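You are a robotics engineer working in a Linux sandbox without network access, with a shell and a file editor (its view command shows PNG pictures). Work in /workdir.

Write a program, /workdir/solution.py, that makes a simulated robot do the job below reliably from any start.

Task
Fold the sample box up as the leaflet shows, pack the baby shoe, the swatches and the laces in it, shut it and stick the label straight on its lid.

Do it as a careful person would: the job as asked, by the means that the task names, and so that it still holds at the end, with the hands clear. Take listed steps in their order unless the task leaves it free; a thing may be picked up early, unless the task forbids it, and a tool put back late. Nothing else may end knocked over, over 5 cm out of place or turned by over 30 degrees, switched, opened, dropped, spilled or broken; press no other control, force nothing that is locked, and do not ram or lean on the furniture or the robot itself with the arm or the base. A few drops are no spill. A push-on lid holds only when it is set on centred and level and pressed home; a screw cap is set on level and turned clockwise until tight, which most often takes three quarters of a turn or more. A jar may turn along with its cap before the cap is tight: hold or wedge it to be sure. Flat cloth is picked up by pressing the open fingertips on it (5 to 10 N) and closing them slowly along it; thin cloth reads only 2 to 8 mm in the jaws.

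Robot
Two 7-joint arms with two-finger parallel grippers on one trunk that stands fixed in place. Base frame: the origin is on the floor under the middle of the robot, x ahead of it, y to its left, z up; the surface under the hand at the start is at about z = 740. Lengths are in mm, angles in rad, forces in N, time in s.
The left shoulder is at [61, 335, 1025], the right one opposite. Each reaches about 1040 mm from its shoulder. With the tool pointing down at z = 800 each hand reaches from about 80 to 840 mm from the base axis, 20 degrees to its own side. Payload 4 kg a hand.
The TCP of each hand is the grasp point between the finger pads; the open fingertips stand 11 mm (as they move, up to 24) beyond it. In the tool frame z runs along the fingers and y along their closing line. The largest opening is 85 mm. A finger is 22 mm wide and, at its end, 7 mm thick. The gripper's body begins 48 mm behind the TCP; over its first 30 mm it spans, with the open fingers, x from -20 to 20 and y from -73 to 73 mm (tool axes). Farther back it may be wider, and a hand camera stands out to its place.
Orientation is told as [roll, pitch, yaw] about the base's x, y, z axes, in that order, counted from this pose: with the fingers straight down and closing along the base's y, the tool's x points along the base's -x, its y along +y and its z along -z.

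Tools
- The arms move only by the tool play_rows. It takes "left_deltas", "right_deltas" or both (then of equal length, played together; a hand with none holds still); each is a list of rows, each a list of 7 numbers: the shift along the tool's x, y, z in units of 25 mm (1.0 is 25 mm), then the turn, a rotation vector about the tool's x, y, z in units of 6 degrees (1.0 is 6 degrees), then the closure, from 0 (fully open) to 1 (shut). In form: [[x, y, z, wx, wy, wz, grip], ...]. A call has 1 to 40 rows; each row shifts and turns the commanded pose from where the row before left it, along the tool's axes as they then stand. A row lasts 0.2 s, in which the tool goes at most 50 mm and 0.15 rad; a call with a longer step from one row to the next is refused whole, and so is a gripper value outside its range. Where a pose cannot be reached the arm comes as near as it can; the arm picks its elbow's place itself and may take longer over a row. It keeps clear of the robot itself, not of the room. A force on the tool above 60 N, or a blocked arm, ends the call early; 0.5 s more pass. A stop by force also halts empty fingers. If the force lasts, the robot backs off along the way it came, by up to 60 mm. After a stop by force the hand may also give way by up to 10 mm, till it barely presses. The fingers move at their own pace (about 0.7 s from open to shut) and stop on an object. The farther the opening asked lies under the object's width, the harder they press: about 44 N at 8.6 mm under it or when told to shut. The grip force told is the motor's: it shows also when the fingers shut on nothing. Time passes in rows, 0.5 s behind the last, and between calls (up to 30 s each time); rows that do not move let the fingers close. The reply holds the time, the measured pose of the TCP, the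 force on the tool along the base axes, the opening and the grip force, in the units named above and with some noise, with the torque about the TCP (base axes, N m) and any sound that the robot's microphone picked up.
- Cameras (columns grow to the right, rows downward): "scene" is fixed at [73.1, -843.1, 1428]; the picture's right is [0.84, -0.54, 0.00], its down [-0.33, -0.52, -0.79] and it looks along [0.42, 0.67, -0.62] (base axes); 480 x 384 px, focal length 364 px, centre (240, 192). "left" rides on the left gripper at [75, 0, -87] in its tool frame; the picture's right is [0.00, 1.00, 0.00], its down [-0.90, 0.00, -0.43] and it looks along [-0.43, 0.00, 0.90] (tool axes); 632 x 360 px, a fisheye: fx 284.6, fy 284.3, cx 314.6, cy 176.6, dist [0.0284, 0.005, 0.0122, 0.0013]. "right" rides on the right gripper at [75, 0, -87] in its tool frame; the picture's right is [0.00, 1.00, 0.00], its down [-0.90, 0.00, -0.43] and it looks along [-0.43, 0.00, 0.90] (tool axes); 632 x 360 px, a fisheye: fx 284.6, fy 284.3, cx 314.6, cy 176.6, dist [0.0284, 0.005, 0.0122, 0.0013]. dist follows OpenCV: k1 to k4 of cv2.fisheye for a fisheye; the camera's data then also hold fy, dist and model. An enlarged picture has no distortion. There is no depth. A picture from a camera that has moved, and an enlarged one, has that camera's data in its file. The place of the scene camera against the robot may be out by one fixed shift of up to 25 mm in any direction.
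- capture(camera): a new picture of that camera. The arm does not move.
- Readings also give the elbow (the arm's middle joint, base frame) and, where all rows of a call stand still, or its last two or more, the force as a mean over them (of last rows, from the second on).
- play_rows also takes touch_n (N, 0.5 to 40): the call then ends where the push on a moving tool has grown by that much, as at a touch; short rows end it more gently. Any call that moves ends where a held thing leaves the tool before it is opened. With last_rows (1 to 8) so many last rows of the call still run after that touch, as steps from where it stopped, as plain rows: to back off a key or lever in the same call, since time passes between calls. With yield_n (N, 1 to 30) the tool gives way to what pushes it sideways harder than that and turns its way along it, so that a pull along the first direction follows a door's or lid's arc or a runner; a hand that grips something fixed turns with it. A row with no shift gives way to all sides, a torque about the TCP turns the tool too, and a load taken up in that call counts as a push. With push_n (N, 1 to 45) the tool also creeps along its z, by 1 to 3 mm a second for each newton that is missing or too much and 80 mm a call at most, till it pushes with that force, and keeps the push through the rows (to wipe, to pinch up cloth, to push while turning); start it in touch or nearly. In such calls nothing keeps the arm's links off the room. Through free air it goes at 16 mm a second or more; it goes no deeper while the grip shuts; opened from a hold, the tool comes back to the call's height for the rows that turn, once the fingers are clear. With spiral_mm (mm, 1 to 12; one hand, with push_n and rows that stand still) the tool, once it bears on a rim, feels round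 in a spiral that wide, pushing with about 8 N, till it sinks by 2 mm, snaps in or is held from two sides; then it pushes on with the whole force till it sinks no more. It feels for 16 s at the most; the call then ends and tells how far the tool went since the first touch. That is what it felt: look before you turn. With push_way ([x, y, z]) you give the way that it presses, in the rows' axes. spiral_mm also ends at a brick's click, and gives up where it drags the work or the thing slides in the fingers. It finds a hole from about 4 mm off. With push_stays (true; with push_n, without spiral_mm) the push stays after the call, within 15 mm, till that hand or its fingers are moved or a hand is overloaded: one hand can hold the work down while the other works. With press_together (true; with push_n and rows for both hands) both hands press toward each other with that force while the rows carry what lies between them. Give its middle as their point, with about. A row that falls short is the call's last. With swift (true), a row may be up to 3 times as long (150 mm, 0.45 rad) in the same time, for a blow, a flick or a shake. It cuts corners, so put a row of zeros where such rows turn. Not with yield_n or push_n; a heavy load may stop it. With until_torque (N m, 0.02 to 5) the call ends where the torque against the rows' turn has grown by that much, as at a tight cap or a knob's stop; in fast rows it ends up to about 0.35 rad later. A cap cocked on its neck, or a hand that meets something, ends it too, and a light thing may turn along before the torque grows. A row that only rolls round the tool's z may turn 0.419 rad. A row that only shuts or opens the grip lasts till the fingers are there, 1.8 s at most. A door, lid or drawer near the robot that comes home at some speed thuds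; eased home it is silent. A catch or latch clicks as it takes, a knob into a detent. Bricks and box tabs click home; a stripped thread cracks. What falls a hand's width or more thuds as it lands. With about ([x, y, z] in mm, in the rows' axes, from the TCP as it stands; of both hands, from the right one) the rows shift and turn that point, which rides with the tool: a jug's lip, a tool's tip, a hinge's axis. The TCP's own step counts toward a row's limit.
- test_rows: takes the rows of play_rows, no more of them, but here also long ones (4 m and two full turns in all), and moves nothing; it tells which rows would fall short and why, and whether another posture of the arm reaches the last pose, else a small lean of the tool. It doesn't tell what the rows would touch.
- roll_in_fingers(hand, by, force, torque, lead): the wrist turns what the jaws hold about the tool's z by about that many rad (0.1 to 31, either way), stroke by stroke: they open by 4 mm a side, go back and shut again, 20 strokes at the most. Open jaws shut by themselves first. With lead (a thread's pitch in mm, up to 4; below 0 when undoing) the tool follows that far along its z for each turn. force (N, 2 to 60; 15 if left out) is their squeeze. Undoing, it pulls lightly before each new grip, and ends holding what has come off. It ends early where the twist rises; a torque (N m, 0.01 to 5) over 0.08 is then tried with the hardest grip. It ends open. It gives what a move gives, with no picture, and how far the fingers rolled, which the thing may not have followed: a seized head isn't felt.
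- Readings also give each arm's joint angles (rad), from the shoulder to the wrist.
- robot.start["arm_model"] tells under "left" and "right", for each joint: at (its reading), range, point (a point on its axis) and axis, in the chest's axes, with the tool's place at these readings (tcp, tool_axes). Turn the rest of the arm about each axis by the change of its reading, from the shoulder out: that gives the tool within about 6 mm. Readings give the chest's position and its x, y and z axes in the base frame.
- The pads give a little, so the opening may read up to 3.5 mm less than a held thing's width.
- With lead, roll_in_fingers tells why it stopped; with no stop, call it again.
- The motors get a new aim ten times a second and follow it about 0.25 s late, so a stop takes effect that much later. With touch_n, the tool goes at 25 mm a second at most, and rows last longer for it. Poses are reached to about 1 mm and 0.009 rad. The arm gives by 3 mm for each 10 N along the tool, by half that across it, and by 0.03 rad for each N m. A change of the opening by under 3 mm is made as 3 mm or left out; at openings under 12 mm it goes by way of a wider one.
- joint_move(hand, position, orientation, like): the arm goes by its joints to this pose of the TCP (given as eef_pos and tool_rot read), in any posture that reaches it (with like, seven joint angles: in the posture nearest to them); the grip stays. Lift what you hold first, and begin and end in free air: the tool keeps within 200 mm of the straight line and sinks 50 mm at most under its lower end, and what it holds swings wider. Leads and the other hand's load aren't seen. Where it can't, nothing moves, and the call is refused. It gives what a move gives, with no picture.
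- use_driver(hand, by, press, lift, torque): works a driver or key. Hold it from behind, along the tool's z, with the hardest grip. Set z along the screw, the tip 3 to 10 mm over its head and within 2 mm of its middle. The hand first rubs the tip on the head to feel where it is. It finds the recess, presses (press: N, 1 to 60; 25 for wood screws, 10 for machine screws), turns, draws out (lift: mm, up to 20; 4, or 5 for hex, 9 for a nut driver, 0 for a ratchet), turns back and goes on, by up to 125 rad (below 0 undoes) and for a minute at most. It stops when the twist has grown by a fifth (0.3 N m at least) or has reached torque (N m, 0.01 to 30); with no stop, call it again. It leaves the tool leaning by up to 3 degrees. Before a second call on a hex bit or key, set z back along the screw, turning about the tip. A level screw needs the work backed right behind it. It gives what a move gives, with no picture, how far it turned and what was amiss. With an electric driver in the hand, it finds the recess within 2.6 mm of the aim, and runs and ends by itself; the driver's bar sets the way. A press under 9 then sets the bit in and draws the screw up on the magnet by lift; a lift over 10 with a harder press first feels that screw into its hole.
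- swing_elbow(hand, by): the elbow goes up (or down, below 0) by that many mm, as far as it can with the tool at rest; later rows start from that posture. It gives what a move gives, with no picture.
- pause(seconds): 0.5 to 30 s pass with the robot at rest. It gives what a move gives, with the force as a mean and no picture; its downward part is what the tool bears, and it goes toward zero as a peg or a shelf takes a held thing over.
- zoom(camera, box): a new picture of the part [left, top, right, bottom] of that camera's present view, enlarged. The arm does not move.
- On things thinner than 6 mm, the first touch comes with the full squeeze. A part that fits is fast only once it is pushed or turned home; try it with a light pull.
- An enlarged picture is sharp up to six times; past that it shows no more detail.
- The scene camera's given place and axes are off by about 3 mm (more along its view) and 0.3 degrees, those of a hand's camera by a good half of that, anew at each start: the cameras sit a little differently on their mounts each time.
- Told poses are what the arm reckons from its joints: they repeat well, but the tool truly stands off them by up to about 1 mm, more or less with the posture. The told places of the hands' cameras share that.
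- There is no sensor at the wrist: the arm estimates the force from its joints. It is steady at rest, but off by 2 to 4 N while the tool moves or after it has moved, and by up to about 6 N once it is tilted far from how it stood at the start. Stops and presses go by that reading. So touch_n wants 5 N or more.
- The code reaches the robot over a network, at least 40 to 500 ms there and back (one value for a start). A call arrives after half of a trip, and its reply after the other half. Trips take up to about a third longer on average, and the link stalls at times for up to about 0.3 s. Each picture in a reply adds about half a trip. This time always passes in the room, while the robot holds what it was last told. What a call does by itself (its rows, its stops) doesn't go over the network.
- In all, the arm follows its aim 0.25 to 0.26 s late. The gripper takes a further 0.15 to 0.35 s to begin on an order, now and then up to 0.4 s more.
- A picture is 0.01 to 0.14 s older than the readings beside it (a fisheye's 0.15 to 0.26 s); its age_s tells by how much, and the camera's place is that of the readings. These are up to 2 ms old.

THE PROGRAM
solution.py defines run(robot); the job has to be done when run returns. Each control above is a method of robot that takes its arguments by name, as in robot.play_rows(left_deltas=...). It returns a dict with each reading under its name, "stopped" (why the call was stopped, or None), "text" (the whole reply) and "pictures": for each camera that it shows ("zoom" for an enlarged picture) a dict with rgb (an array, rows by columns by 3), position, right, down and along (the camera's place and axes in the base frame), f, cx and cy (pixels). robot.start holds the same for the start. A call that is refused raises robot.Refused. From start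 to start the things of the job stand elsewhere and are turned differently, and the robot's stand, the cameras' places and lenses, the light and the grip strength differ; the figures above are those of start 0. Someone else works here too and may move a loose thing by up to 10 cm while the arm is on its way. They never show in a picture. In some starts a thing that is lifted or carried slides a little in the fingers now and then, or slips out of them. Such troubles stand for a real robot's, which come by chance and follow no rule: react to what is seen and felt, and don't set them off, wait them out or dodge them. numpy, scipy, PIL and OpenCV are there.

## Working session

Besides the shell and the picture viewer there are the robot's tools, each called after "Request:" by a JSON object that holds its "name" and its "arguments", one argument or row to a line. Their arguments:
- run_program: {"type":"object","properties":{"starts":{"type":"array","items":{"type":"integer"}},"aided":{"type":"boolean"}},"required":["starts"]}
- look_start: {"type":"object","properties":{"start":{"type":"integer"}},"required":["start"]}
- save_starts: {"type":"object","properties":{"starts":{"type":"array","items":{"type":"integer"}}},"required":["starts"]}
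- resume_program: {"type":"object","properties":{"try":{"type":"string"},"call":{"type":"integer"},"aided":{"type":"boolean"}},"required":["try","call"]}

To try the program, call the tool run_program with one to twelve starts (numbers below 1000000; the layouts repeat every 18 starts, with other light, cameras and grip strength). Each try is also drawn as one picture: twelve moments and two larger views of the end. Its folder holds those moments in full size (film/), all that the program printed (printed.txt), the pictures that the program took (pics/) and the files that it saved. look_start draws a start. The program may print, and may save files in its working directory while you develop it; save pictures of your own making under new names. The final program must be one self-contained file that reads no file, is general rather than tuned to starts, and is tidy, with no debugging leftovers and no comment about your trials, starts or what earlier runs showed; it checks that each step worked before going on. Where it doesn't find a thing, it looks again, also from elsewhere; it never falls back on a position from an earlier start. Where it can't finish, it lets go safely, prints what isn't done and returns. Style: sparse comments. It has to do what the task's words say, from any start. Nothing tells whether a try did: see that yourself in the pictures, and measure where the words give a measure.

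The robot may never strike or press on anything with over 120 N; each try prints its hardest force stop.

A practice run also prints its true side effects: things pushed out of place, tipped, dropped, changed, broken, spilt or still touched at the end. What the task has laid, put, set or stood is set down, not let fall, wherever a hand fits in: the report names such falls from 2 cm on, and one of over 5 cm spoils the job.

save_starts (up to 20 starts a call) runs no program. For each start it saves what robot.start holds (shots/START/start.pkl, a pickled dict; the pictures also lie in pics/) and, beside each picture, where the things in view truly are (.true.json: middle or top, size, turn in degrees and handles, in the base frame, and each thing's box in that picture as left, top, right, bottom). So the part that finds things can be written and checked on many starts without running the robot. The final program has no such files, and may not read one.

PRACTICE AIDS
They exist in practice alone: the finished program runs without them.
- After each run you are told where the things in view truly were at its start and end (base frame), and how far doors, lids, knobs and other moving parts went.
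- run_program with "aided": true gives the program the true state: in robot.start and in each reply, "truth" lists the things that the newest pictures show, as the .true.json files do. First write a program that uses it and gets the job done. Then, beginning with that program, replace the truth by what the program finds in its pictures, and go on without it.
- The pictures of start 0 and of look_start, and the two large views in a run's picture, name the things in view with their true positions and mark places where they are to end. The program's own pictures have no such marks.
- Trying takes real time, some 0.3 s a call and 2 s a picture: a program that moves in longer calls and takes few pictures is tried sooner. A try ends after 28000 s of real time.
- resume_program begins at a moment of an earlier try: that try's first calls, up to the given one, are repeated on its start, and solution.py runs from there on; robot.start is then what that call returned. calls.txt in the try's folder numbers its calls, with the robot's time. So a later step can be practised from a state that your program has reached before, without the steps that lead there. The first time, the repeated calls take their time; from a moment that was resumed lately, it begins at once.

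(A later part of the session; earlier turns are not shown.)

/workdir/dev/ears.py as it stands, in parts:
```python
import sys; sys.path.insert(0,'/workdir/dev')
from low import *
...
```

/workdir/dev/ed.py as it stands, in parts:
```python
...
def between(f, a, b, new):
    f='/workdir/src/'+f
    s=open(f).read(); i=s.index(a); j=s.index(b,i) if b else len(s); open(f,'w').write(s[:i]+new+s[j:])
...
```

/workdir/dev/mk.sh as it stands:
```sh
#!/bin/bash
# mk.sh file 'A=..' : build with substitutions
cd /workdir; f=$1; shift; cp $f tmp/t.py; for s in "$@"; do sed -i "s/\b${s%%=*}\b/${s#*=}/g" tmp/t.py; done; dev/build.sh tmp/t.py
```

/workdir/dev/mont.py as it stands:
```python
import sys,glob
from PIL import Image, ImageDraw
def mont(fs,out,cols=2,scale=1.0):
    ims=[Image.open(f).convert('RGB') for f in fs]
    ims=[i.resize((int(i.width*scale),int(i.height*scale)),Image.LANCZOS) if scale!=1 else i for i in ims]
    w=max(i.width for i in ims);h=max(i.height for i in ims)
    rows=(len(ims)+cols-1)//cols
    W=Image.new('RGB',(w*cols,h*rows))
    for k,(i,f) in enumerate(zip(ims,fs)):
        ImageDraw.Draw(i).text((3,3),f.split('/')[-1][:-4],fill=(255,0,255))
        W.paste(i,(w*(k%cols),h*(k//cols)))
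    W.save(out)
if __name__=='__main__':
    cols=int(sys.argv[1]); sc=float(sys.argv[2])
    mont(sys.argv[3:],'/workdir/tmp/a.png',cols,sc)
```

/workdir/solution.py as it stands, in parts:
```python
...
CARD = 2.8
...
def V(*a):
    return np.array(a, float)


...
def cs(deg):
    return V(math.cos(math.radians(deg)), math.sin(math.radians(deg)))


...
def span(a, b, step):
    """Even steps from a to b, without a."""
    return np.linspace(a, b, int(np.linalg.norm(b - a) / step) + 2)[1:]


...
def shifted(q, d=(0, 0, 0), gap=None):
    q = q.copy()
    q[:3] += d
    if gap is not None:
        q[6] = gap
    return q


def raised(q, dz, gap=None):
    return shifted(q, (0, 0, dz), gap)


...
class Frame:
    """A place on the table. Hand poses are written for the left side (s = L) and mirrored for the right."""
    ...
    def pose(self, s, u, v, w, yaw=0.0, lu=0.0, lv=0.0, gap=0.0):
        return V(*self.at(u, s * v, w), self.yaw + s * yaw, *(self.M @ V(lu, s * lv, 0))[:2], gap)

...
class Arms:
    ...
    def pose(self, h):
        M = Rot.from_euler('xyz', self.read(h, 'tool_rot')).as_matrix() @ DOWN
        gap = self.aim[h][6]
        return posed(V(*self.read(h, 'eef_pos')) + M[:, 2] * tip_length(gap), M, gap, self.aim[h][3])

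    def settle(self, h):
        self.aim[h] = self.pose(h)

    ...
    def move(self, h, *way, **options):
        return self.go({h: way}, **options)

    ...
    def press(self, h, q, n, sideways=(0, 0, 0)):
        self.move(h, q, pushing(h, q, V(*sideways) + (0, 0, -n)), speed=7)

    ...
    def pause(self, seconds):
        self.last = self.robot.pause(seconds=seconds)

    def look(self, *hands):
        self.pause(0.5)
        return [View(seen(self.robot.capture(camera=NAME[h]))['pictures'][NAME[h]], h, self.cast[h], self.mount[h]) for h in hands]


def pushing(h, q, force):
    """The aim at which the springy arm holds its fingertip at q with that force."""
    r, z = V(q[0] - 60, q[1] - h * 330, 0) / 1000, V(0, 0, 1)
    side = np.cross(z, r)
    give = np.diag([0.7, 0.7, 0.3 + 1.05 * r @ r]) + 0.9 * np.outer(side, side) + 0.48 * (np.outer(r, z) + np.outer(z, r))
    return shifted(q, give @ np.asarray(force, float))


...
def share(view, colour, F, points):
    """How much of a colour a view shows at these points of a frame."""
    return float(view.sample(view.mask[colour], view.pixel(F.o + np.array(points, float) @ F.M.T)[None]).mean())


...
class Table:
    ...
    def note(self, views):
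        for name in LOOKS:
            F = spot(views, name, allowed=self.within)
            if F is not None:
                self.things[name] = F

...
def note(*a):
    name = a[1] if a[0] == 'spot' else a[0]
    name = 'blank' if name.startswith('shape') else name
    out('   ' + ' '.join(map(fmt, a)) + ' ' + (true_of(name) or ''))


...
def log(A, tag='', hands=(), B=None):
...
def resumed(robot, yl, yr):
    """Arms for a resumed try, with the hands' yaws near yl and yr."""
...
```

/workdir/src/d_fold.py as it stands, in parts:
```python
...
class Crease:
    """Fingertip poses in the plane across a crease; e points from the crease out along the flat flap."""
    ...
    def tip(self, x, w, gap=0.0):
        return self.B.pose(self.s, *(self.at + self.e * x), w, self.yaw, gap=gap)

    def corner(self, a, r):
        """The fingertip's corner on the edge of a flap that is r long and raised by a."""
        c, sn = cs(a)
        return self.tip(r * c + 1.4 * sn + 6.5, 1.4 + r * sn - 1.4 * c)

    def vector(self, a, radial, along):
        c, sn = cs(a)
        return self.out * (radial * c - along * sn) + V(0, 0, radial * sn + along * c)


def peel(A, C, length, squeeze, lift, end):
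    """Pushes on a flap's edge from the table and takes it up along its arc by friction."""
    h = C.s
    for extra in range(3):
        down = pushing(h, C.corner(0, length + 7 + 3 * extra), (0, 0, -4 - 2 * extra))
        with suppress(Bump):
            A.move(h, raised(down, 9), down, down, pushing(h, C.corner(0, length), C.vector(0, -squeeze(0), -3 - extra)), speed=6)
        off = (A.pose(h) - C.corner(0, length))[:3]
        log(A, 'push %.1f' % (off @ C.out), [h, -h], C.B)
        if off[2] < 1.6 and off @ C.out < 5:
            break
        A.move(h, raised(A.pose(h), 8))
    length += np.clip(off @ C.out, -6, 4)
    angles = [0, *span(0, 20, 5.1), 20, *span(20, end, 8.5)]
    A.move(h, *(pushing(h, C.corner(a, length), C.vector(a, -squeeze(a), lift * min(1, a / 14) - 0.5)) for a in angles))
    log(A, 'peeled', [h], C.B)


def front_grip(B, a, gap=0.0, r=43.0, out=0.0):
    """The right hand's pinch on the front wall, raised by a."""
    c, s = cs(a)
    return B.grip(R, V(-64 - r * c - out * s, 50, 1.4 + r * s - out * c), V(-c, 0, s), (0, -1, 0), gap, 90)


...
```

```bash
cd /workdir; cat src/e_pack.py src/f_label.py src/z_dbg.py
```

```text
# ---------------------------------------------------------------- packing
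# For each thing: the hand, the grip's place along the thing and its height, the opening, and the widths of a good grip.
PICKS = {'baby shoe': (R, -18, 18, 70, (22, 54)), 'swatches': (R, 0, 3, 85, (60, 72)), 'laces': (L, 0, 3, 85, (68, 81))}
# Where each thing goes in the tray: u, the level that it rests on, the hand's yaw and its lean along u.
BERTHS = {'baby shoe': (25, CARD, 90, -14), 'swatches': (-30, CARD, 0, 0), 'laces': (-27, CARD + HEIGHT['swatches'], 0, 0)}
BOX = [(rect(-66, 66, -95, 95), 72), (rect(60, 160, -145, 145), 230)]
WALLS = [(rect(-200, -63, -200, 200), 70), (rect(63, 200, -200, 200), 70), (rect(90, 200, -200, 200), 230),
         (rect(-200, 200, 85, 200), 71), (rect(-200, 200, -200, -85), 71)]


def lane(B, h, yaw, gap):
    return B.pose(h, -20, 250, 140, yaw, gap=gap)


def beside(B, h, q):
    """The pose q, moved out to the lane where the way to it leads past the open lid."""
    u, v, _ = B.local(q[:3])
    return shifted(q, h * B.M[:, 1] * max(0, 250 - h * v) * (u > 40))


def clearance(q, solids):
    """The least room between a hand, on its way in to q, and solids (frame, outline, height)."""
    half = q[6] / 2
    body = [(a * x, b * y, -s) for a in (-1, 1) for b in (-1, 0, 1)
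            for s, x, y in ((0, 11, half + 7), (20, 11, half + 15), (51, 15, half + 32), (90, 20, 75), (140, 32, 32), (220, 32, 32))]
    body += [(x, y, -s) for x in (-58, 58, 92) for y in (-20, 20) for s in (96, 139)]
    points = q[:3] + np.concatenate([V(*body) - (0, 0, d) for d in (0, 25, 50, 75)]) @ tool_axes(q).T
    room = []
    for F, outline, height in solids:
        p = F.local(points)
        room.append(np.maximum(np.maximum(outline.min(0) - p[:, :2], p[:, :2] - outline.max(0)).max(1), p[:, 2] - height).min())
    return min(room)


def pick_pose(F, name, gap, solids, usual):
    """The grip on a thing that best keeps the hand off the solids, how far it leans toward its camera, and its room."""
    h, along, w, _, _ = PICKS[name]
    shoe, options = name == 'baby shoe', []
    for flip in (0, 180):
        yaw = h * 140 + wrap(F.yaw + flip + (0 if shoe else 90) - h * 140)
        for a in (0, -12, 12, -24, 24, -36):
            for b in (0, -10, 10, -20, 20) if shoe else (0,):
                q = V(*F.at(along, 0, w + 11 * abs(cs(a)[1])), yaw, *(rz(yaw) @ V(-a, b, 0))[:2], gap)
                room, arm = clearance(q, solids), min(reach(h, backed(q, d)) for d in (0, 75))
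                cost = (np.interp(room, (-40, 5, 15), (300, 12, 0)) + np.interp(arm, (150, 255, 280, 680, 800), (300, 10, 0, 0, 300))
                        + 0.3 * abs(a) + 0.7 * abs(b) + 0.04 * abs(yaw - usual) + 3 * max(0, abs(h * yaw - 145) - 155))
                options.append((cost, q, a, room))
    note('grip', *min(options, key=lambda o: o[0])[1:])
    return min(options, key=lambda o: o[0])[1:]


def crowded(B, F, name):
    return pick_pose(F, name, PICKS[name][3], [(B, *part) for part in BOX], 0)[2] < 2


def pick(A, table, B, name, inside):
    """Grips a thing on the table or in the tray; gives which way it points, the grip's lean and its height, or None."""
    (h, _, _, gap, (narrowest, widest)), (u, level, yaw, _) = PICKS[name], BERTHS[name]
    if inside:
        F, solids, gap = B.moved(u, 0, 90, level), [(B, *wall) for wall in WALLS], gap - 20 * (name == 'baby shoe')
    else:
        F, solids = table.things[name], [(B, *part) for part in BOX]
        solids += [(G, OUTLINE[k], HEIGHT[k]) for k, G in table.things.items() if k != name]
    q, lean, room = pick_pose(F, name, gap, solids, h * (yaw + 60))
    if not inside:
        A.move(h, lane(B, h, 60, 60), beside(B, h, at_least(backed(q, 85), 140)))
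    for _ in range(5):
        A.travel({h: backed(q, 85)}, 140)
        G = spot(A.look(h), name, F, table.within)
        if G is None and inside:
            return None
        G = G or table.seek(A, name)
        same, F = F.near(G, 12, 12, 180), G
        q, lean, room = pick_pose(F, name, gap, solids, A.aim[h][3])
        if not inside:
            table.things[name] = F
        if room < -5 if inside else not same and crowded(B, F, name):
            return None
        if same:
            break
    A.move(h, backed(q, 75), backed(q, 45), speed=20)
    A.move(h, q, speed=12, touch_n=14)
    if A.pose(h)[2] < q[2] + 5:
        A.move(h, shifted(q, gap=narrowest - 2), wait=4)
        if narrowest < A.width(h) < widest:
            A.jaws(h, 0)
            log(A, 'gripped', [h])
            return np.sign(cs(q[3]) @ cs(F.yaw)), lean, A.aim[h][2] - F.o[2]
    log(A, 'missed', [h])
    A.jaws(h, gap)
    A.move(h, backed(A.aim[h], 85), speed=25)
    return None


def level_way(a, b):
    """Poses from a to b along which the lean turns with the hand, so that what it holds stays level."""
    spin = b[3] - a[3]
    return [turned(a, spin * t) * (1 - t) + turned(b, spin * (t - 1)) * t for t in np.linspace(0, 1, 2 + int(abs(spin) / 45))[1:]]


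def stow(A, B, name, toe, lean, w, inside):
    """Carries the held thing low over the wall and sets it down in the tray; False where it was lost or met the rim."""
    (h, along, *_), (u, level, yaw, lu) = PICKS[name], BERTHS[name]
    shoe, grip = name == 'baby shoe', A.aim[h]
    w += 3 if shoe else 12 * abs(cs(lean)[1])
    P = lambda d, gap=0.0, v=0: B.pose(h, u + d * cs(lu)[1], v + along * toe, level + w + d, yaw, lu, -lean * shoe, gap)
    over = 92 - level
    if inside:
        way = [raised(grip, 12), P(16)]
    else:
        up = at_least(backed(grip, 60), 92 + w)
        out = beside(B, h, up)
        way = [backed(grip, 60), up, out, *level_way(out, P(over, 0, 250)), P(over)]
    if not A.move(h, *way, speed=32):
        return False
    A.move(h, *map(P, (14, 11, 8, 5, 2, -1)), speed=15, touch_n=10)
    log(A, 'set', [h], B)
    if not A.holds(h):
        A.move(h, P(120), speed=20)
        return False
    if A.pose(h)[2] > P(24)[2]:
        A.move(h, P(over + 15), speed=20)
        A.move(h, *way[-2::-1], speed=32)
        A.let_go(h)
        return False
    A.jaws(h, min(85, A.width(h) + 9))
    A.move(h, P(120, A.aim[h][6]), speed=20)
    return True


def pack(A, table, B, name):
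    """Packs a thing till a look into the tray shows it there; one that fell in is taken up and set down properly."""
    h, areas, fell = PICKS[name][0], [], False
    colour, w, least = {'baby shoe': ('red', 25, 1000), 'swatches': ('pale', 20, 300), 'laces': ('blue', 30, 250)}[name]
    for _ in range(12):
        A.travel({-h: lane(B, -h, 0, 60)}, 140)
        up = at_least(A.aim[h], 140)
        if np.linalg.norm((up[:3] - B.o)[:2]) > 90:
            A.move(h, up, beside(B, h, up), lane(B, h, 0, 60))
        B, view = find_box(A, h, B, TRAY)
        areas.append(9 * 38 * 53 * share(view, colour, B, [(u, v, w) for u in range(-51, 61, 3) for v in range(-78, 79, 3)]))
        log(A, 'in tray %s %d' % (name, areas[-1]), [], B)
        inside = areas[-1] > areas[0] + least
        if inside and not fell:
            table.things.pop(name)
            return B
        W = table.packing_place(B) if not inside and crowded(B, table.things[name], name) else B
        if not B.near(W, 12, 5):
            A.move(h, lane(B, h, 0, 60))
            hold_wall(A, B, -h)
            B = slide_box(A, B, W, -h)
            continue
        try:
            grip = pick(A, table, B, name, inside)
            fell = grip is not None and not stow(A, B, name, *grip, inside)
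        except Bump:
            fell = A.holds(h)
            A.let_go(h)
    raise Trouble('the %s cannot be got into the box' % name)


# ---------------------------------------------------------------- shutting
HINGE = V(64, 0, 69.7)


def lid_axes(bend):
    """Along the lid from its hinge, and out of its inner face; the lid stands upright at 0."""
    c, s = cs(bend)
    return V(-s, 0, c), V(-c, 0, -s)


def top_grip(B, h, bend, gap, v=-40.0):
    """Jaws across the tuck flap, on the other hand's half."""
    u, _, w = HINGE + 140 * lid_axes(bend)[0]
    return B.pose(h, u, v, w, 270, 0, 24, gap)


def wing_grip(B, s, bend, out, ahead, gap):
    """Jaws across the lid from its side; `out` and `ahead` place the front fingertip from the wing's crease."""
    (e, n), v = lid_axes(bend), V(0, 1, 0)
    c, sn = cs(68)
    return B.grip(s, HINGE + (82 + out) * v + 92 * e + (ahead - gap / 2) * n, c * e + sn * v, c * v - sn * e, gap, 270)


def fold_wing(A, B, s, rest):
    """One hand holds the lid upright while the hand s folds its wing flat on it and keeps hold of both."""
    ahead = B.M @ V(12, 0, 0)
    A.go({-s: [B.pose(-s, -20, 150, 300, 200, 0, 24, 75), shifted(top_grip(B, -s, rest, 75, 115), ahead)],
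          s: [B.pose(s, -20, 220, 200, 200, 0, 40, 44), wing_grip(B, s, 0, 100, 0, 44)]})
    for lean in (rest, rest + 22, rest - 22):
        A.move(-s, shifted(top_grip(B, -s, lean, 75), ahead), speed=25)
        if A.shut(-s, top_grip(B, -s, lean, 0)):
            break
        A.jaws(-s, 75)
        A.move(-s, shifted(top_grip(B, -s, lean, 75, 115), ahead))
    else:
        raise Trouble('the lid cannot be got hold of')
    A.move(-s, *(raised(top_grip(B, -s, a, 0), -3) for a in span(lean, 0, 10)), speed=15)
    A.bear(-s, 12)
    log(A, 'upright', [-s], B)
    for _ in range(3):
        A.move(s, wing_grip(B, s, 0, 85, -26, 44), wing_grip(B, s, 0, 36, -24, 44), speed=25)
        A.move(s, *(wing_grip(B, s, 0, *p, 44) for p in ((36, 0), (28, 18), (14, 29), (0, 33), (-13, 30), (-23, 23))), speed=12)
        A.move(s, wing_grip(B, s, 0, -22, 12, 22), wing_grip(B, s, 0, -20, 1, 0), speed=6, wait=6)
        log(A, 'wing flat', [s, -s], B)
        if 4.3 < A.width(s) < 12:
            A.jaws(-s, 30)
            A.move(-s, raised(top_grip(B, -s, 0, 30, -10), 65), speed=25)
            return
        A.move(s, wing_grip(B, s, 0, -20, 22, 44), wait=2)
        A.move(s, wing_grip(B, s, 0, 85, 22, 44), speed=15)
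    raise Trouble('the %s wing does not fold' % NAME[s])


def tuck_pose(B, bend, fold, deeper):
    """The right fingertip on the outside of the tuck flap."""
    e, (d, inward) = lid_axes(bend)[0], lid_axes(bend + fold)
    lean = -np.interp(bend + fold, (100, 170, 200), (0, 14, 30))
    off = 1.4 + 10 * abs(inward @ lid_axes(90 - lean)[0]) - deeper
    return B.pose(R, *(HINGE + (0, -35, 0) + 123.7 * e + 34 * d - off * inward), 180, lean, 8)


def on_lid(B, bend, above=0.0):
    return B.pose(R, *(HINGE + 100 * lid_axes(bend)[0] + (0, 0, 1.6 + 10 * abs(cs(bend)[0]) + above)), 180, 0, 8)


def tuck_in(A, B):
    """The left hand lowers the lid while the right steers the tuck flap inside the front wall and then takes over."""
    hold = lambda a, gap=0: raised(wing_grip(B, L, a, -20, 1 + gap / 2, gap), -3)
    F, bends = B.moved(5, 0), np.linspace(28, 66, 8)
    A.go({L: [hold(a) for a in (0, 14, 28)], R: [raised(tuck_pose(B, 28, 0, -15), 70)]}, 30)
    A.move(R, tuck_pose(B, 28, 0, -12))
    for folded, fold in ((0, 106), (106, 118), (118, 130)):
        A.move(R, *(tuck_pose(F, 28, f, f / 25) for f in span(folded, fold, 14)), speed=12)
        log(A, 'tuck', [L, R], B)
        ways = {L: [hold(a) for a in bends], R: [tuck_pose(F, a, fold, 5) for a in bends]}
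        A.go(ways, 8, abreast=True)
        log(A, 'lid 66', [L, R], B)
        if A.pose(L)[2] < A.aim[L][2] + 4:
            break
        A.go({h: way[::-1] for h, way in ways.items()}, 12, abreast=True)
    else:
        raise Trouble('the tuck flap does not go in')
    off = tuck_pose(F, 66, 105, -18)
    A.move(R, off, raised(off, 55), on_lid(B, 66, 25), on_lid(B, 66, -3), speed=20)
    A.move(L, hold(66, 12), wait=2)
    A.move(L, *(wing_grip(B, L, 66, *p) for p in ((-14, 12, 30), (-4, 16, 36), (16, 16, 36))),
           raised(wing_grip(B, L, 66, 40, 16, 36), 30), raised(wing_grip(B, L, 66, 75, 16, 36), 50), speed=8)
    log(A, 'left away', [L, R], B)


def side_view(B):
    return B.pose(R, -20, 170, 110, 270, 15, 45, 85)


def shut_box(A, B):
    fold_wing(A, B, R, -24)
    A.move(L, B.pose(L, 64, 220, 250, 270, 0, 40, 44))
    A.move(R, wing_grip(B, R, 0, -20, 22, 44), wait=2)
    A.move(R, wing_grip(B, R, 0, 70, 22, 44), speed=15)
    A.move(R, B.pose(R, -20, 200, 200, 120, 0, 30, 60))
    B, _ = find_box(A, R, B, TRAY)
    fold_wing(A, B, L, -12)
    tuck_in(A, B)
    A.move(R, on_lid(B, 75), on_lid(B, 83), speed=6)
    for deep in (4, 8, 11):
        A.move(R, on_lid(B, 90, -deep), speed=6, wait=4)
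        log(A, 'shut', [R], B)
        A.move(R, on_lid(B, 90, 25), speed=5)
        A.go({R: [on_lid(B, 90, 100)], L: [aside(L, 240, 18)]})
        B, _ = find_box(A, R, B, SHUT)
        A.travel({R: side_view(B)}, 160)
        ajar = share(A.look(R)[0], 'card', B, [(u, 82, w) for u in range(-55, -19, 5) for w in (78, 81, 84)])
        log(A, 'ajar %.2f' % ajar, [], B)
        if ajar < 0.3:
            return B
        A.travel({R: on_lid(B, 90, 60)}, 200)
    raise Trouble('the lid does not stay shut')


# ---------------------------------------------------------------- the label
# How far past its place the hand holds the label, how high over the lid, and how steeply.
LAYING = [(12, 110, 0), (12, 72, 21), (9, 50, 21), (6, 36, 21), (3.5, 26, 21)]


def label_place(B):
    return B.moved(2, -20)


def label_grip(G, psi, du, dv, w, slope=0.0, roll=0.0, gap=0.0):
    """Jaws across the label's near left corner, coming in from `psi` degrees left of straight ahead."""
    M = turn((roll, slope, 0), 1)
    c, s = cs(psi)
    return G.grip(L, V(du - 31 - 11 * s, 38 + dv, w), M @ V(-c, s, 0), M @ V(s, c, 0), gap, 220)


def laying(S, psi, past, w, slope):
    return label_grip(S, psi, past, -past, LID + w, slope, slope)


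def label_angle(G):
    return next((psi for psi in range(80, 25, -5) if reach(L, label_grip(G, psi, 0, 0, 75)) < 660), 25)


def fetch_label(A, table, B):
    """Peels the label off its feeder by the corner that overhangs; gives the angle of the grip."""
    G = table.things['label']
    for _ in range(4):
        A.travel({L: G.pose(L, -40, 0, 150, 180, gap=60)}, 170)
        views = A.look(L)
        F = spot(views, 'label', G, table.within) or table.seek(A, 'label')
        same, G = G.near(F, 25, 10), F
        if same:
            break
    table.things['label'] = G = fit_edges(views, G, ON_FEEDER, 5)[0]
    psi = label_angle(G)
    P = lambda d=0.0, gap=0.0: label_grip(G, psi, 0, 0, 75.2 + d, gap=gap)
    peeled = lambda d: label_grip(G, psi, 0, -d * d / 100, 75.2 + d, 0, math.degrees(math.asin(d / 45)))
    A.move(L, backed(P(90, 18), 50), backed(P(0, 18), 50))
    A.settle(L)
    A.move(L, P(0, 18), speed=15)
    A.shut(L, P())
    log(A, 'pinch %d' % psi, [L], G)
    slack = A.force(L)[2]
    A.move(L, *map(peeled, (4, 8, 12, 16)), speed=1.5, wait=2)
    log(A, 'peeled', [L], G)
    if slack - A.force(L)[2] > 4:
        A.move(L, *map(peeled, (20, 25, 30)), speed=1.5, wait=2)
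    A.move(L, P(40), P(110), speed=10)
    log(A, 'up', [L], G)
    return psi


def watch_pose(B):
    return B.pose(R, 0, 110, 160, 90, 10, 25, 60)


def lay_label(A, B, psi):
    """Lays the label's far part on the lid and steers it to its place; False where the hand holds none."""
    # While its corner is held up, the label shows a little beyond the place where it will lie.
    S, T = label_place(B).moved(3.6, 0), label_place(B).moved(1.5, 0, 3.1)
    for p, speed in zip(LAYING, (30, 20, 6, 6, 6)):
        A.move(L, laying(T, psi, *p), speed=speed)
    for _ in range(4):
        view, = A.look(R)
        F = spot_shape(view, S, LAID, 45, 0.25)
        log(A, 'laid', [L], S)
        if F is None or S.near(F, 4, 1.4):
            break
        T = Frame(*(S.o + rz(S.yaw - F.yaw) @ (T.o - F.o))[:2], T.yaw + S.yaw - F.yaw)
        A.move(L, *(laying(T, psi, *p) for p in LAYING[1:]), speed=8)
    return share(view, 'card', S, [(u, v, LID) for u in range(-30, 31, 5) for v in range(-35, 21, 5)]) < 0.7


def stick_label(A, table, B):
    for _ in range(3):
        A.travel({R: watch_pose(B)}, 160)
        psi = fetch_label(A, table, B)
        if lay_label(A, B, psi):
            break
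        A.move(L, at_least(A.aim[L], 180))
        A.let_go(L)
    else:
        raise Trouble('the label does not come off its feeder')
    S = label_place(B)
    q = S.pose(R, 22, 22, LID + 2.5, 90, 0, 15)
    A.move(R, raised(q, 30), raised(q, 10))
    A.press(R, q, 15)
    A.move(L, raised(A.aim[L], 3, 10), wait=2)
    A.move(L, backed(A.aim[L], 20), speed=3)
    A.move(L, backed(A.aim[L], 60), at_least(backed(A.aim[L], 80), 190), aside(L, 240, 18))
    A.move(R, raised(q, 30))
    B, view = find_box(A, R, B, SHUT)
    S = spot_shape(view, S, ON_LID, 30) or S
    dabs = [S.pose(R, u, -v, LID, 90, gap=40) for v in (-38, -13, 13, 38) for u in (14, 0, -14)]
    A.move(R, raised(dabs[0], 30))
    A.move(R, *(p for q in dabs for p in (raised(q, 5), *[pushing(R, q, (0, 0, -12))] * 2, raised(q, 5))), speed=10)
    B, view = find_box(A, R, B, SHUT)
    F = spot_shape(view, label_place(B), ON_LID, 30)
    note('label', F, B)
    if F is None or not label_place(B).near(F, 15, 5):
        raise Trouble('the label is not straight in its place')


# ---------------------------------------------------------------- the job
def run(robot):
    A, table = Arms(robot), Table()
    left = ['folding the box', *('packing the ' + name for name in PICKS), 'shutting the box', 'labelling it']
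    try:
        B = fold_box(A, table)
        left.pop(0)
        for name in PICKS:
            B = pack(A, table, B, name)
            left.pop(0)
        B = shut_box(A, B)
        left.pop(0)
        stick_label(A, table, B)
        left.pop(0)
        A.move(R, aside(R, 90, 60))
    except (Trouble, robot.Refused) as why:
        print('Stopped: %s. Not done: %s.' % (why, ', '.join(left) or 'nothing'))
        try:
            A.let_go(L, R)
        except (Trouble, robot.Refused) as why:
            print('The hands could not be drawn back: %s.' % why)


SHORT = {'front wall': 'F', 'back wall': 'B', 'lid': 'Lid', 'tuck flap': 'T', 'left front ear': 'LFe', 'left back ear': 'LBe',
         'right front ear': 'RFe', 'right back ear': 'RBe', 'left outer wall': 'LO', 'left wall top': 'LT', 'left inner wall': 'LI',
         'right outer wall': 'RO', 'right wall top': 'RT', 'right inner wall': 'RI', 'left lid wing': 'LW', 'right lid wing': 'RW'}
SEEN, TRUE, PEND, CALLS = {}, {}, [], [0]


def out(s):
    with open('log.txt', 'a') as f:
        f.write(s + '\n')


def seen(r):
    TRUE.update({t['name']: t for t in r.get('truth', [])})
    return r


def fmt(x):
    if isinstance(x, Frame):
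        return '(%.1f,%.1f,%.1f)' % (*x.o[:2], x.yaw)
    if isinstance(x, np.ndarray):
        return str(np.round(x, 1).tolist())
    return '%.2f' % x if isinstance(x, float) else str(x)


def true_of(name):
    t = TRUE.get({'blank': 'sample box', 'boot': 'football boot'}.get(name, name))
    return t and 'T(%d,%d,%d)' % (*t['centre'][:2], wrap(t['yaw'] + (0 if name == 'laces' else 90)))


def note(*a):
    name = a[1] if a[0] == 'spot' else a[0]
    name = 'blank' if name.startswith('shape') else name
    out('   ' + ' '.join(map(fmt, a)) + ' ' + (true_of(name) or ''))


def trace(A):
    seen(A.last)
    for ln in A.last['text'].split('\n'):
        if ln and not ln.startswith(('t:', 'left_', 'right_', 'chest', 'left joints', 'right joints', 'stops so', 'hardest')):
            out(' !! t%.0f %s' % (A.last['t'], ln[:200]))


def log(A, tag='', hands=(), B=None):
    T = {t['name']: t for t in A.last.get('truth', [])}
    s = '%s t%.0f' % (tag, A.last['t'])
    for h in hands:
        p, f = A.pose(h)[:3], A.force(h)
        d = A.aim[h][:3] - p
        if B is not None:
            p, f, d = B.local(p), f @ B.M, d @ B.M
        s += ' %s[%.1f %.1f %.1f] d[%.0f %.0f %.0f] f[%.0f %.0f %.0f]' % (NAME[h][0], *p, *d, *f)
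        s += ' e%d j%d,%d,%d|%d,%d,%d' % (A.slant(h), *np.degrees(A.read(h, 'joint angles'))[[0, 1, 2, 4, 5, 6]])
        if A.width(h) > 1:
            s += ' w%.1f' % A.width(h)
    if 'sample box' in T and B is not None:
        b = T['sample box']
        s += ' box%.0f,%.0f,%.0f/%d' % (*B.local(b['centre'])[:2], wrap(b['yaw'] + 90 - B.yaw), b['tilt'])
    for k, v in SHORT.items():
        if 'sample box ' + k in T:
            a = T['sample box ' + k]['now']
            if abs(a - SEEN.get(k, 0)) > 1.9:
                s += ' %s%.0f' % (v, a)
                SEEN[k] = a
    out(s)


def resumed(robot, yl, yr):
    """Arms for a resumed try, with the hands' yaws near yl and yr."""
    pics = robot.start.setdefault('pictures', {})
    for h in NAME:
        if NAME[h] not in pics:
            pics[NAME[h]] = robot.capture(camera=NAME[h])['pictures'][NAME[h]]
    A = Arms(robot)
    A.cast = dict.fromkeys(NAME, np.ones(3))
    for h, yaw in ((L, yl), (R, yr)):
        A.aim[h][3] = yaw
        A.settle(h)
    return A
```

Request:
{"name": "resume_program", "arguments": {
  "try": "064_start416",
  "call": 14,
  "aided": true
}}

```text
start 416: the program ran to its end; ended at 52 s after 15 calls; force stops 0; side effects: sample box is still touched; picture: runs/068_start416/film.png
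truly, at the start (base frame, mm): sample box middle [400.0, 37.0, 741.0], turned -74.0 degrees; baby shoe middle [383.0, -278.0, 762.0], turned -141.0 degrees; sample box inside top [404.0, 38.0, 743.0], turned -74.0 degrees; swatches middle [563.0, -266.0, 748.0], turned -74.0 degrees; laces middle [315.0, 320.0, 749.0], turned -136.0 degrees; label middle [537.0, 310.0, 815.0], turned -63.0 degrees; label feeder middle [569.0, 327.0, 777.0], turned -63.0 degrees; sample box right inner wall middle [455.0, -157.0, 741.0], turned to 0.0 degrees (shut 90.0, open 0.0); sample box right wall top middle [445.0, -122.0, 741.0], turned to 0.0 degrees (shut 90.0, open 0.0); sample box right outer wall middle [435.0, -86.0, 741.0], turned to 0.0 degrees (shut 90.0, open 0.0); sample box right back ear middle [525.0, -51.0, 741.0], turned to 0.0 degrees (shut 90.0, open 0.0); sample box left lid wing middle [558.0, 193.0, 741.0], turned to 0.0 degrees (shut 90.0, open 0.0); sample box right front ear middle [339.0, -104.0, 741.0], turned to -0.0 degrees (shut 90.0, open 0.0); sample box left back ear middle [460.0, 177.0, 741.0], turned to 0.0 degrees (shut 90.0, open 0.0); leaflet middle [739.0, -375.0, 873.0], turned -90.0 degrees; sample box right lid wing middle [617.0, -13.0, 741.0], turned to 0.0 degrees (shut 90.0, open 0.0)
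truly, at the end (base frame, mm): sample box middle [399.0, 36.0, 741.0], turned -74.0 degrees; baby shoe middle [383.0, -278.0, 762.0], turned -141.0 degrees; sample box inside top [403.0, 38.0, 743.0], turned -74.0 degrees; swatches middle [563.0, -266.0, 748.0], turned -74.0 degrees; laces middle [315.0, 320.0, 749.0], turned -136.0 degrees; sample box back wall middle [494.0, 63.0, 741.0], turned to 0.0 degrees (shut 90.0, open 0.0); sample box front wall middle [305.0, 10.0, 747.0], turned to 9.2 degrees (shut 90.0, open 0.0); sample box right outer wall middle [434.0, -86.0, 742.0], turned to 0.0 degrees (shut 90.0, open 0.0); sample box right front ear middle [339.0, -104.0, 747.0], turned to 0.0 degrees (shut 90.0, open 0.0); sample box right back ear middle [524.0, -51.0, 742.0], turned to 0.0 degrees (shut 90.0, open 0.0); sample box left outer wall middle [364.0, 159.0, 741.0], turned to 0.0 degrees (shut 90.0, open 0.0); sample box right wall top middle [444.0, -122.0, 742.0], turned to -0.0 degrees (shut 90.0, open 0.0); sample box left back ear middle [460.0, 177.0, 742.0], turned to 0.0 degrees (shut 90.0, open 0.0); sample box left front ear middle [274.0, 124.0, 747.0], turned to -0.0 degrees (shut 90.0, open 0.0); sample box lid middle [586.0, 90.0, 742.0], turned to -0.0 degrees (shut 90.0, open 0.0); sample box left wall top middle [354.0, 195.0, 742.0], turned to -0.0 degrees (shut 90.0, open 0.0)
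truly, parts that move: sample box right inner wall turns from 90 (shut) to 0 (open) degrees: 0 at the start, 0 to 0 on the way, 0 at the end; sample box right wall top turns from 90 (shut) to 0 (open) degrees: 0 at the start, 0 to 0 on the way, -0 at the end; sample box right outer wall turns from 90 (shut) to 0 (open) degrees: 0 at the start, 0 to 0 on the way, 0 at the end; sample box right back ear turns from 90 (shut) to 0 (open) degrees: 0 at the start, 0 to 0 on the way, 0 at the end; sample box left lid wing turns from 90 (shut) to 0 (open) degrees: 0 at the start, 0 to 0 on the way, 0 at the end; sample box right front ear turns from 90 (shut) to 0 (open) degrees: -0 at the start, -0 to -0 on the way, 0 at the end; sample box left back ear turns from 90 (shut) to 0 (open) degrees: 0 at the start, 0 to 0 on the way, 0 at the end; sample box right lid wing turns from 90 (shut) to 0 (open) degrees: 0 at the start, 0 to 0 on the way, 0 at the end
```

```bash
cd /workdir; cat runs/068_start416/log.txt; cat runs/068_start416/printed.txt | tail -20; cat runs/068_start416/calls.txt | cut -c1-200
```

```text
push -1.1 t31 r[-136.9 -30.8 0.1] d[8 -0 0] f[-16 2 3] e80 j37,39,-23|31,27,22 l[10.3 -24.6 5.0] d[-9 4 -14] f[11 -2 49] e24 j18,44,-4|-59,29,16 box-0,-0,0/0
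peeled t33 r[-125.5 -30.9 37.4] d[7 -0 1] f[-14 1 2] e87 j32,35,-27|27,35,26 box-0,-0,0/0 F34
pre t37 r[-153.9 -30.0 79.7] d[-0 0 0] f[-0 0 -2] e82 j32,28,-31|23,38,26 box-0,-0,0/0 F11
sweep 26 t40 r[-78.1 -31.4 64.3] d[-1 0 -0] f[-3 -2 -2] e90 j28,35,-29|25,42,32 box-1,-0,0/0
rest t44 r[-108.4 -30.5 79.3] d[-1 0 1] f[-1 0 -1] e88 j29,31,-30|24,42,30 box-1,-1,0/0
sweep 12 t49 r[-77.3 -31.9 63.2] d[-2 1 1] f[-1 0 -1] e92 j28,35,-29|25,42,32 box-1,-1,0/0
rest t52 r[-107.3 -30.7 79.8] d[-2 1 0] f[1 -0 -2] e89 j29,31,-31|24,42,30 box-1,-1,0/0
1 7.8 s play_rows
2 8.8 s pause
3 8.9 s capture
4 9.1 s capture
5 14.8 s play_rows
6 15.9 s pause
7 15.9 s capture
8 16.1 s capture
9 22.7 s play_rows
10 23.8 s pause
11 23.9 s capture
12 24.0 s capture
13 25.6 s play_rows
14 27.0 s play_rows
15 27.0 s capture
16 27.2 s capture
17 28.6 s play_rows
18 30.6 s play_rows
19 32.8 s play_rows
20 34.0 s play_rows
21 36.6 s pause
22 37.9 s play_rows
23 40.3 s play_rows
24 41.1 s play_rows
25 43.7 s pause
26 45.8 s play_rows
27 48.8 s play_rows
28 49.6 s play_rows
29 52.1 s pause
```

```bash
cd /workdir; python3 - <<'EOF'
import sys
sys.path.insert(0,'/workdir/dev')
from ed import *
between(D, 'def peel(A, C', 'def front_grip', '''def peel(A, C, length, squeeze, lift, end, start=0):
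    """Pushes on a flap's edge, on the table or raised by `start`, and takes it up along its arc by friction."""
    h = C.s
    if start:
        A.move(h, C.tip(length + 20, 70), C.corner(start, length + 16), speed=30)
        A.move(h, pushing(h, C.corner(start, length), C.vector(start, -squeeze(start), 0)), speed=6)
        angles = span(start, end, 8.5)
    else:
        A.move(h, C.tip(length + 7, 70), raised(C.corner(0, length + 7), 8))
        for extra in range(3):
            down = pushing(h, C.corner(0, length + 7 + 3 * extra), (0, 0, -4 - 2 * extra))
            with suppress(Bump):
                A.move(h, raised(down, 9), down, down, pushing(h, C.corner(0, length), C.vector(0, -squeeze(0), -3 - extra)), speed=6)
            off = (A.pose(h) - C.corner(0, length))[:3]
            log(A, 'push %.1f' % (off @ C.out), [h, -h], C.B)
            if off[2] < 1.6 and off @ C.out < 5:
                break
            A.move(h, raised(A.pose(h), 8))
        length += np.clip(off @ C.out, -6, 4)
        angles = [0, *span(0, 20, 5.1), 20, *span(20, end, 8.5)]
    A.move(h, *(pushing(h, C.corner(a, length), C.vector(a, -squeeze(a), lift * min(1, a / 14) - 0.5)) for a in angles))
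    log(A, 'peeled', [h], C.B)


def front_angle(views, B):
    """How far the front wall stands up."""
    def contrast(a):
        c, s = cs(a)
        line = lambda r: [(-64 - r * c, v, CARD + r * s) for v in range(-120, 121, 5)]
        return sum(share(view, 'card', B, line(63)) - share(view, 'card', B, line(71)) for view in views)

    note('angles', V(*map(contrast, range(0, 61, 3))) * 10)
    return max(range(0, 61, 3), key=contrast)


''')
EOF
grep -n "def front_grip" src/d_fold.py; cat dev/ed.py
cat > dev/t_peel.py <<'EOF'


def run(robot):
    A = resumed(robot, 195, -75)
    B = Frame(BX)
    C = Crease(B, R, (-64, 30), (-1, 0), 90)
    hold = B.pose(L, 10, -25, CARD + 2.8, 180, 14, 25)
    A.aim[L][6] = A.aim[R][6] = 0
    A.settle(L), A.settle(R)
    A.press(L, hold, 26, 6 * C.out)
    sq = lambda a: 13 - a / 14
    for end in ENDS:
        views = A.look(L, R)
        rest = front_angle(views, B)
        log(A, 'seen %d %d %d' % (rest, front_angle(views[:1], B), front_angle(views[1:], B)), [R], B)
        peel(A, C, 67.5, sq, 3.5, end, max(0, rest - 5))
        A.move(R, shifted(A.aim[R], 25 * C.out), C.tip(75, 80))
        A.pause(2)
        log(A, 'rest', [R], B)
    views = A.look(L, R)
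    log(A, 'seen %d' % front_angle(views, B), [R], B)
EOF
dev/mk.sh dev/t_peel.py "BX=400.0,37.4,15.9" 'ENDS=(22,35,50,65,82,82)'; tail -25 solution.py
```

```text
59:def front_grip(B, a, gap=0.0, r=43.0, out=0.0):
def sub(f, a, b):
    f='/workdir/src/'+f if not f.startswith('dev') else '/workdir/'+f
    s=open(f).read(); assert s.count(a)==1,(f,a,s.count(a)); open(f,'w').write(s.replace(a,b))
def between(f, a, b, new):
    f='/workdir/src/'+f
    s=open(f).read(); i=s.index(a); j=s.index(b,i) if b else len(s); open(f,'w').write(s[:i]+new+s[j:])
A,B,C,D,E,F,Z='a_core.py','b_see.py','c_plan.py','d_fold.py','e_pack.py','f_label.py','z_dbg.py'
    for h, yaw in ((L, yl), (R, yr)):
        A.aim[h][3] = yaw
        A.settle(h)
    return A


def run(robot):
    A = resumed(robot, 195, -75)
    B = Frame(400.0,37.4,15.9)
    C = Crease(B, R, (-64, 30), (-1, 0), 90)
    hold = B.pose(L, 10, -25, CARD + 2.8, 180, 14, 25)
    A.aim[L][6] = A.aim[R][6] = 0
    A.settle(L), A.settle(R)
    A.press(L, hold, 26, 6 * C.out)
    sq = lambda a: 13 - a / 14
    for end in (22,35,50,65,82,82):
        views = A.look(L, R)
        rest = front_angle(views, B)
        log(A, 'seen %d %d %d' % (rest, front_angle(views[:1], B), front_angle(views[1:], B)), [R], B)
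        peel(A, C, 67.5, sq, 3.5, end, max(0, rest - 5))
        A.move(R, shifted(A.aim[R], 25 * C.out), C.tip(75, 80))
        A.pause(2)
        log(A, 'rest', [R], B)
    views = A.look(L, R)
    log(A, 'seen %d' % front_angle(views, B), [R], B)
```

Request:
{"name": "resume_program", "arguments": {
  "try": "064_start416",
  "call": 14,
  "aided": true
}}

```text
start 416: the program ran to its end; ended at 89 s after 54 calls; force stops 0; side effects: sample box is still touched; picture: runs/069_start416/film.png
truly, at the start (base frame, mm): sample box middle [400.0, 37.0, 741.0], turned -74.0 degrees; baby shoe middle [383.0, -278.0, 762.0], turned -141.0 degrees; sample box inside top [404.0, 38.0, 743.0], turned -74.0 degrees; swatches middle [563.0, -266.0, 748.0], turned -74.0 degrees; laces middle [315.0, 320.0, 749.0], turned -136.0 degrees; label middle [537.0, 310.0, 815.0], turned -63.0 degrees; label feeder middle [569.0, 327.0, 777.0], turned -63.0 degrees; sample box right inner wall middle [455.0, -157.0, 741.0], turned to 0.0 degrees (shut 90.0, open 0.0); sample box right wall top middle [445.0, -122.0, 741.0], turned to 0.0 degrees (shut 90.0, open 0.0); sample box right outer wall middle [435.0, -86.0, 741.0], turned to 0.0 degrees (shut 90.0, open 0.0); sample box right back ear middle [525.0, -51.0, 741.0], turned to 0.0 degrees (shut 90.0, open 0.0); sample box left lid wing middle [558.0, 193.0, 741.0], turned to 0.0 degrees (shut 90.0, open 0.0); sample box right front ear middle [339.0, -104.0, 741.0], turned to -0.0 degrees (shut 90.0, open 0.0); sample box left back ear middle [460.0, 177.0, 741.0], turned to 0.0 degrees (shut 90.0, open 0.0); leaflet middle [739.0, -375.0, 873.0], turned -90.0 degrees; sample box right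 lid wing middle [617.0, -13.0, 741.0], turned to 0.0 degrees (shut 90.0, open 0.0)
truly, at the end (base frame, mm): sample box middle [398.0, 36.0, 741.0], turned -74.0 degrees; baby shoe middle [383.0, -278.0, 762.0], turned -141.0 degrees; sample box inside top [402.0, 37.0, 743.0], turned -74.0 degrees; swatches middle [563.0, -266.0, 748.0], turned -74.0 degrees; laces middle [315.0, 320.0, 749.0], turned -136.0 degrees; sample box back wall middle [493.0, 63.0, 741.0], turned to 0.0 degrees (shut 90.0, open 0.0); sample box front wall middle [313.0, 12.0, 764.0], turned to 41.7 degrees (shut 90.0, open 0.0); sample box right outer wall middle [433.0, -86.0, 742.0], turned to 0.1 degrees (shut 90.0, open 0.0); sample box right front ear middle [346.0, -102.0, 763.0], turned to 0.0 degrees (shut 90.0, open 0.0); sample box right back ear middle [524.0, -52.0, 742.0], turned to 0.0 degrees (shut 90.0, open 0.0); sample box left outer wall middle [364.0, 159.0, 741.0], turned to 0.0 degrees (shut 90.0, open 0.0); sample box right wall top middle [443.0, -122.0, 742.0], turned to -0.0 degrees (shut 90.0, open 0.0); sample box left back ear middle [459.0, 177.0, 742.0], turned to 0.0 degrees (shut 90.0, open 0.0); sample box left front ear middle [281.0, 127.0, 763.0], turned to -0.0 degrees (shut 90.0, open 0.0); sample box lid middle [585.0, 89.0, 742.0], turned to -0.0 degrees (shut 90.0, open 0.0); sample box left wall top middle [353.0, 195.0, 742.0], turned to -0.0 degrees (shut 90.0, open 0.0)
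truly, parts that move: sample box right inner wall turns from 90 (shut) to 0 (open) degrees: 0 at the start, 0 to 0 on the way, 0 at the end; sample box right wall top turns from 90 (shut) to 0 (open) degrees: 0 at the start, 0 to 0 on the way, -0 at the end; sample box right outer wall turns from 90 (shut) to 0 (open) degrees: 0 at the start, 0 to 0.1 on the way, 0.1 at the end; sample box right back ear turns from 90 (shut) to 0 (open) degrees: 0 at the start, 0 to 0 on the way, 0 at the end; sample box left lid wing turns from 90 (shut) to 0 (open) degrees: 0 at the start, 0 to 0 on the way, 0 at the end; sample box right front ear turns from 90 (shut) to 0 (open) degrees: -0 at the start, -0 to -0 on the way, 0 at the end; sample box left back ear turns from 90 (shut) to 0 (open) degrees: 0 at the start, 0 to 0 on the way, 0 at the end; sample box right lid wing turns from 90 (shut) to 0 (open) degrees: 0 at the start, 0 to 0 on the way, 0 at the end
```

```bash
cd /workdir; cat runs/069_start416/log.txt | cut -c1-200; cat runs/069_start416/printed.txt | tail -20; ls runs/069_start416/pics
```

```text
   angles [4.7, 4.2, 4.9, 4.6, 3.8, 2.5, 1.3, 0.8, 1.1, 0.6, 0.5, 0.3, 0.7, 0.9, 1.0, 0.8, 0.7, 1.0, 1.2, 1.2, 1.0] 
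   angles [0.5, -0.0, 0.6, 0.4, 1.2, 1.0, 0.0, -0.1, 0.2, 0.2, 0.1, 0.3, 0.5, 0.7, 0.7, 0.7, 0.5, 0.6, 0.6, 0.6, 0.6] 
   angles [4.1, 4.2, 4.3, 4.2, 2.6, 1.5, 1.3, 0.9, 0.9, 0.4, 0.4, 0.0, 0.2, 0.2, 0.3, 0.1, 0.2, 0.4, 0.6, 0.6, 0.4] 
seen 6 12 6 t30 r[-145.9 -29.3 6.5] d[0 0 0] f[0 -1 0] e78 j38,37,-22|31,26,20 box-0,-0,0/0
peeled t35 r[-124.4 -31.1 26.7] d[-1 0 -0] f[-1 1 -1] e84 j34,36,-25|29,32,24 box-1,-0,0/0
rest t38 r[-139.0 -30.4 80.1] d[-0 0 -0] f[-1 -1 -1] e86 j31,29,-31|23,39,27 box-1,-0,0/0
   angles [6.4, 5.9, 5.9, 5.7, 6.4, 4.7, 1.1, 0.8, 1.0, 1.1, 1.2, 1.2, 2.0, 1.9, 1.3, 1.1, 0.8, 0.9, 1.1, 1.0, 0.8] 
   angles [0.7, 0.3, 0.4, 0.0, 1.0, 1.0, 0.1, -0.1, 0.2, 0.2, 0.2, 0.3, 0.5, 0.8, 0.7, 0.7, 0.5, 0.6, 0.7, 0.7, 0.6] 
   angles [5.7, 5.6, 5.5, 5.6, 5.4, 3.7, 1.0, 0.9, 0.8, 0.9, 1.0, 1.0, 1.5, 1.2, 0.6, 0.4, 0.3, 0.3, 0.4, 0.4, 0.2] 
seen 0 12 0 t40 r[-139.0 -30.4 80.1] d[-0 0 -0] f[-1 -1 -1] e86 j31,29,-31|23,39,27 box-1,-1,0/0
push -1.0 t44 r[-137.0 -31.1 0.3] d[8 -0 0] f[-18 2 4] e81 j36,39,-23|31,27,22 l[9.8 -24.6 4.9] d[-8 4 -14] f[10 -2 49] e24 j18,44,-4|-59,29,16 box-1,-1,0/0
peeled t46 r[-125.8 -31.3 37.7] d[7 0 1] f[-14 3 2] e89 j32,35,-28|27,35,26 box-1,-1,0/0 F34
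rest t50 r[-138.7 -30.7 79.8] d[-0 1 0] f[0 0 -2] e87 j30,29,-31|23,39,27 box-1,-1,0/0 F11
   angles [6.0, 5.8, 5.8, 5.8, 6.3, 6.4, 3.0, 0.7, 1.3, 1.3, 1.1, 1.2, 1.8, 2.1, 1.3, 1.0, 0.8, 0.8, 1.0, 1.0, 0.8] 
   angles [0.4, 0.3, 0.4, 0.4, 1.1, 1.1, 0.1, -0.1, 0.3, 0.2, 0.1, 0.3, 0.4, 0.9, 0.7, 0.6, 0.5, 0.5, 0.7, 0.7, 0.6] 
   angles [5.6, 5.5, 5.4, 5.4, 5.2, 5.3, 2.9, 0.8, 1.1, 1.1, 1.0, 0.9, 1.3, 1.2, 0.6, 0.4, 0.3, 0.3, 0.4, 0.3, 0.2] 
seen 15 12 0 t51 r[-138.7 -30.7 79.8] d[-0 1 0] f[0 0 -2] e87 j30,29,-31|23,39,27 box-1,-1,0/0
peeled t56 r[-113.1 -31.7 52.3] d[4 1 -1] f[-10 -1 3] e91 j30,35,-29|26,38,28 box-1,-1,0/0 F50
rest t59 r[-137.9 -31.3 80.0] d[-1 1 -0] f[-1 -0 -2] e88 j30,29,-32|24,40,27 box-1,-1,0/0 F20
   angles [4.7, 5.3, 5.7, 5.5, 6.1, 6.4, 5.1, 4.9, 2.9, 1.1, 1.2, 1.5, 1.9, 2.2, 1.6, 1.0, 0.8, 0.8, 1.0, 1.1, 0.8] 
   angles [0.4, 0.2, 0.4, 0.3, 1.1, 1.2, 0.1, -0.1, 0.3, 0.2, 0.1, 0.2, 0.5, 0.9, 0.8, 0.6, 0.4, 0.5, 0.7, 0.7, 0.6] 
   angles [4.3, 5.0, 5.3, 5.2, 5.0, 5.1, 5.1, 4.9, 2.7, 0.8, 1.1, 1.2, 1.4, 1.3, 0.8, 0.4, 0.3, 0.3, 0.4, 0.3, 0.3] 
seen 15 15 6 t60 r[-137.9 -31.2 80.0] d[-1 1 -0] f[-1 -0 -2] e88 j30,29,-32|24,40,27 box-1,-1,0/0
peeled t65 r[-97.5 -32.1 59.9] d[1 1 0] f[-5 1 -1] e92 j28,35,-30|26,40,30 box-1,-1,0/0 F73
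rest t69 r[-137.6 -31.4 80.2] d[-1 1 -0] f[0 -1 -1] e89 j30,29,-32|24,40,27 box-1,-1,0/0 F34
   angles [0.5, 0.1, 0.5, 0.3, 1.1, 1.3, 0.0, -0.0, 0.9, 4.6, 4.7, 5.5, 2.3, 2.9, 2.0, 0.9, 0.8, 0.9, 1.1, 1.1, 0.9] 
   angles [0.5, 0.1, 0.5, 0.3, 1.0, 1.3, 0.0, -0.0, 0.3, 0.1, 0.0, 0.3, 0.6, 0.9, 0.8, 0.6, 0.5, 0.5, 0.7, 0.7, 0.5] 
   angles [0.0, 0.0, 0.0, 0.0, 0.0, 0.0, 0.0, 0.0, 0.6, 4.5, 4.7, 5.1, 1.7, 2.0, 1.3, 0.4, 0.3, 0.4, 0.4, 0.4, 0.3] 
seen 33 15 33 t70 r[-137.6 -31.4 80.2] d[-1 1 -0] f[0 -1 -1] e89 j30,29,-32|24,40,27 box-1,-1,0/0
peeled t75 r[-79.0 -32.5 64.9] d[-0 1 1] f[-4 -0 -2] e94 j27,35,-30|26,42,32 box-1,-1,0/0 F85
rest t78 r[-137.7 -31.3 80.3] d[-1 1 -0] f[1 -1 -1] e89 j30,29,-32|24,40,27 box-1,-1,0/0 F40
   angles [0.5, 0.1, 0.5, 0.3, 1.0, 1.4, 0.1, 0.0, 0.3, 0.2, 0.1, 3.2, 6.1, 6.7, 2.5, 1.5, 0.8, 0.8, 1.1, 1.1, 0.8] 
   angles [0.5, 0.1, 0.5, 0.3, 1.0, 1.4, 0.1, 0.0, 0.3, 0.2, 0.1, 0.2, 0.7, 0.9, 0.8, 0.6, 0.5, 0.5, 0.8, 0.7, 0.5] 
   angles [0.0, 0.0, 0.0, 0.0, 0.0, 0.0, 0.0, 0.0, -0.0, -0.0, 0.0, 3.0, 5.5, 5.8, 1.6, 1.0, 0.4, 0.3, 0.4, 0.4, 0.4] 
seen 39 15 39 t79 r[-137.7 -31.3 80.3] d[-1 1 -0] f[1 -1 -1] e89 j30,29,-32|24,40,27 box-1,-1,0/0
peeled t84 r[-79.5 -32.4 65.3] d[0 1 0] f[-3 -0 -2] e95 j27,35,-30|26,42,32 box-2,-1,0/0 F84
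rest t88 r[-137.6 -31.1 79.9] d[-1 1 0] f[2 -1 -1] e89 j30,29,-32|24,40,27 box-2,-1,0/0 F42
   angles [0.5, 0.2, 0.4, 0.3, 1.1, 1.4, 0.1, -0.0, 0.3, 0.2, 0.1, 0.5, 5.9, 6.7, 2.5, 1.7, 0.8, 0.9, 1.2, 1.1, 0.8] 
seen 39 t89 r[-137.7 -31.0 79.9] d[-1 1 0] f[2 -1 -1] e89 j30,29,-32|24,40,27 box-2,-1,0/0
020_left.json
020_left.png
021_right.json
021_right.png
024_left.json
024_left.png
025_right.json
025_right.png
034_left.json
034_left.png
035_right.json
035_right.png
044_left.json
044_left.png
045_right.json
045_right.png
053_left.json
053_left.png
054_right.json
054_right.png
063_left.json
063_left.png
064_right.json
064_right.png
072_left.json
072_left.png
073_right.json
073_right.png
082_left.json
082_left.png
083_right.json
083_right.png
```

```bash
cd /workdir; python3 dev/mont.py 2 1 runs/069_start416/pics/{025,045,054,064}_right.png
```

```text
(no output)
```

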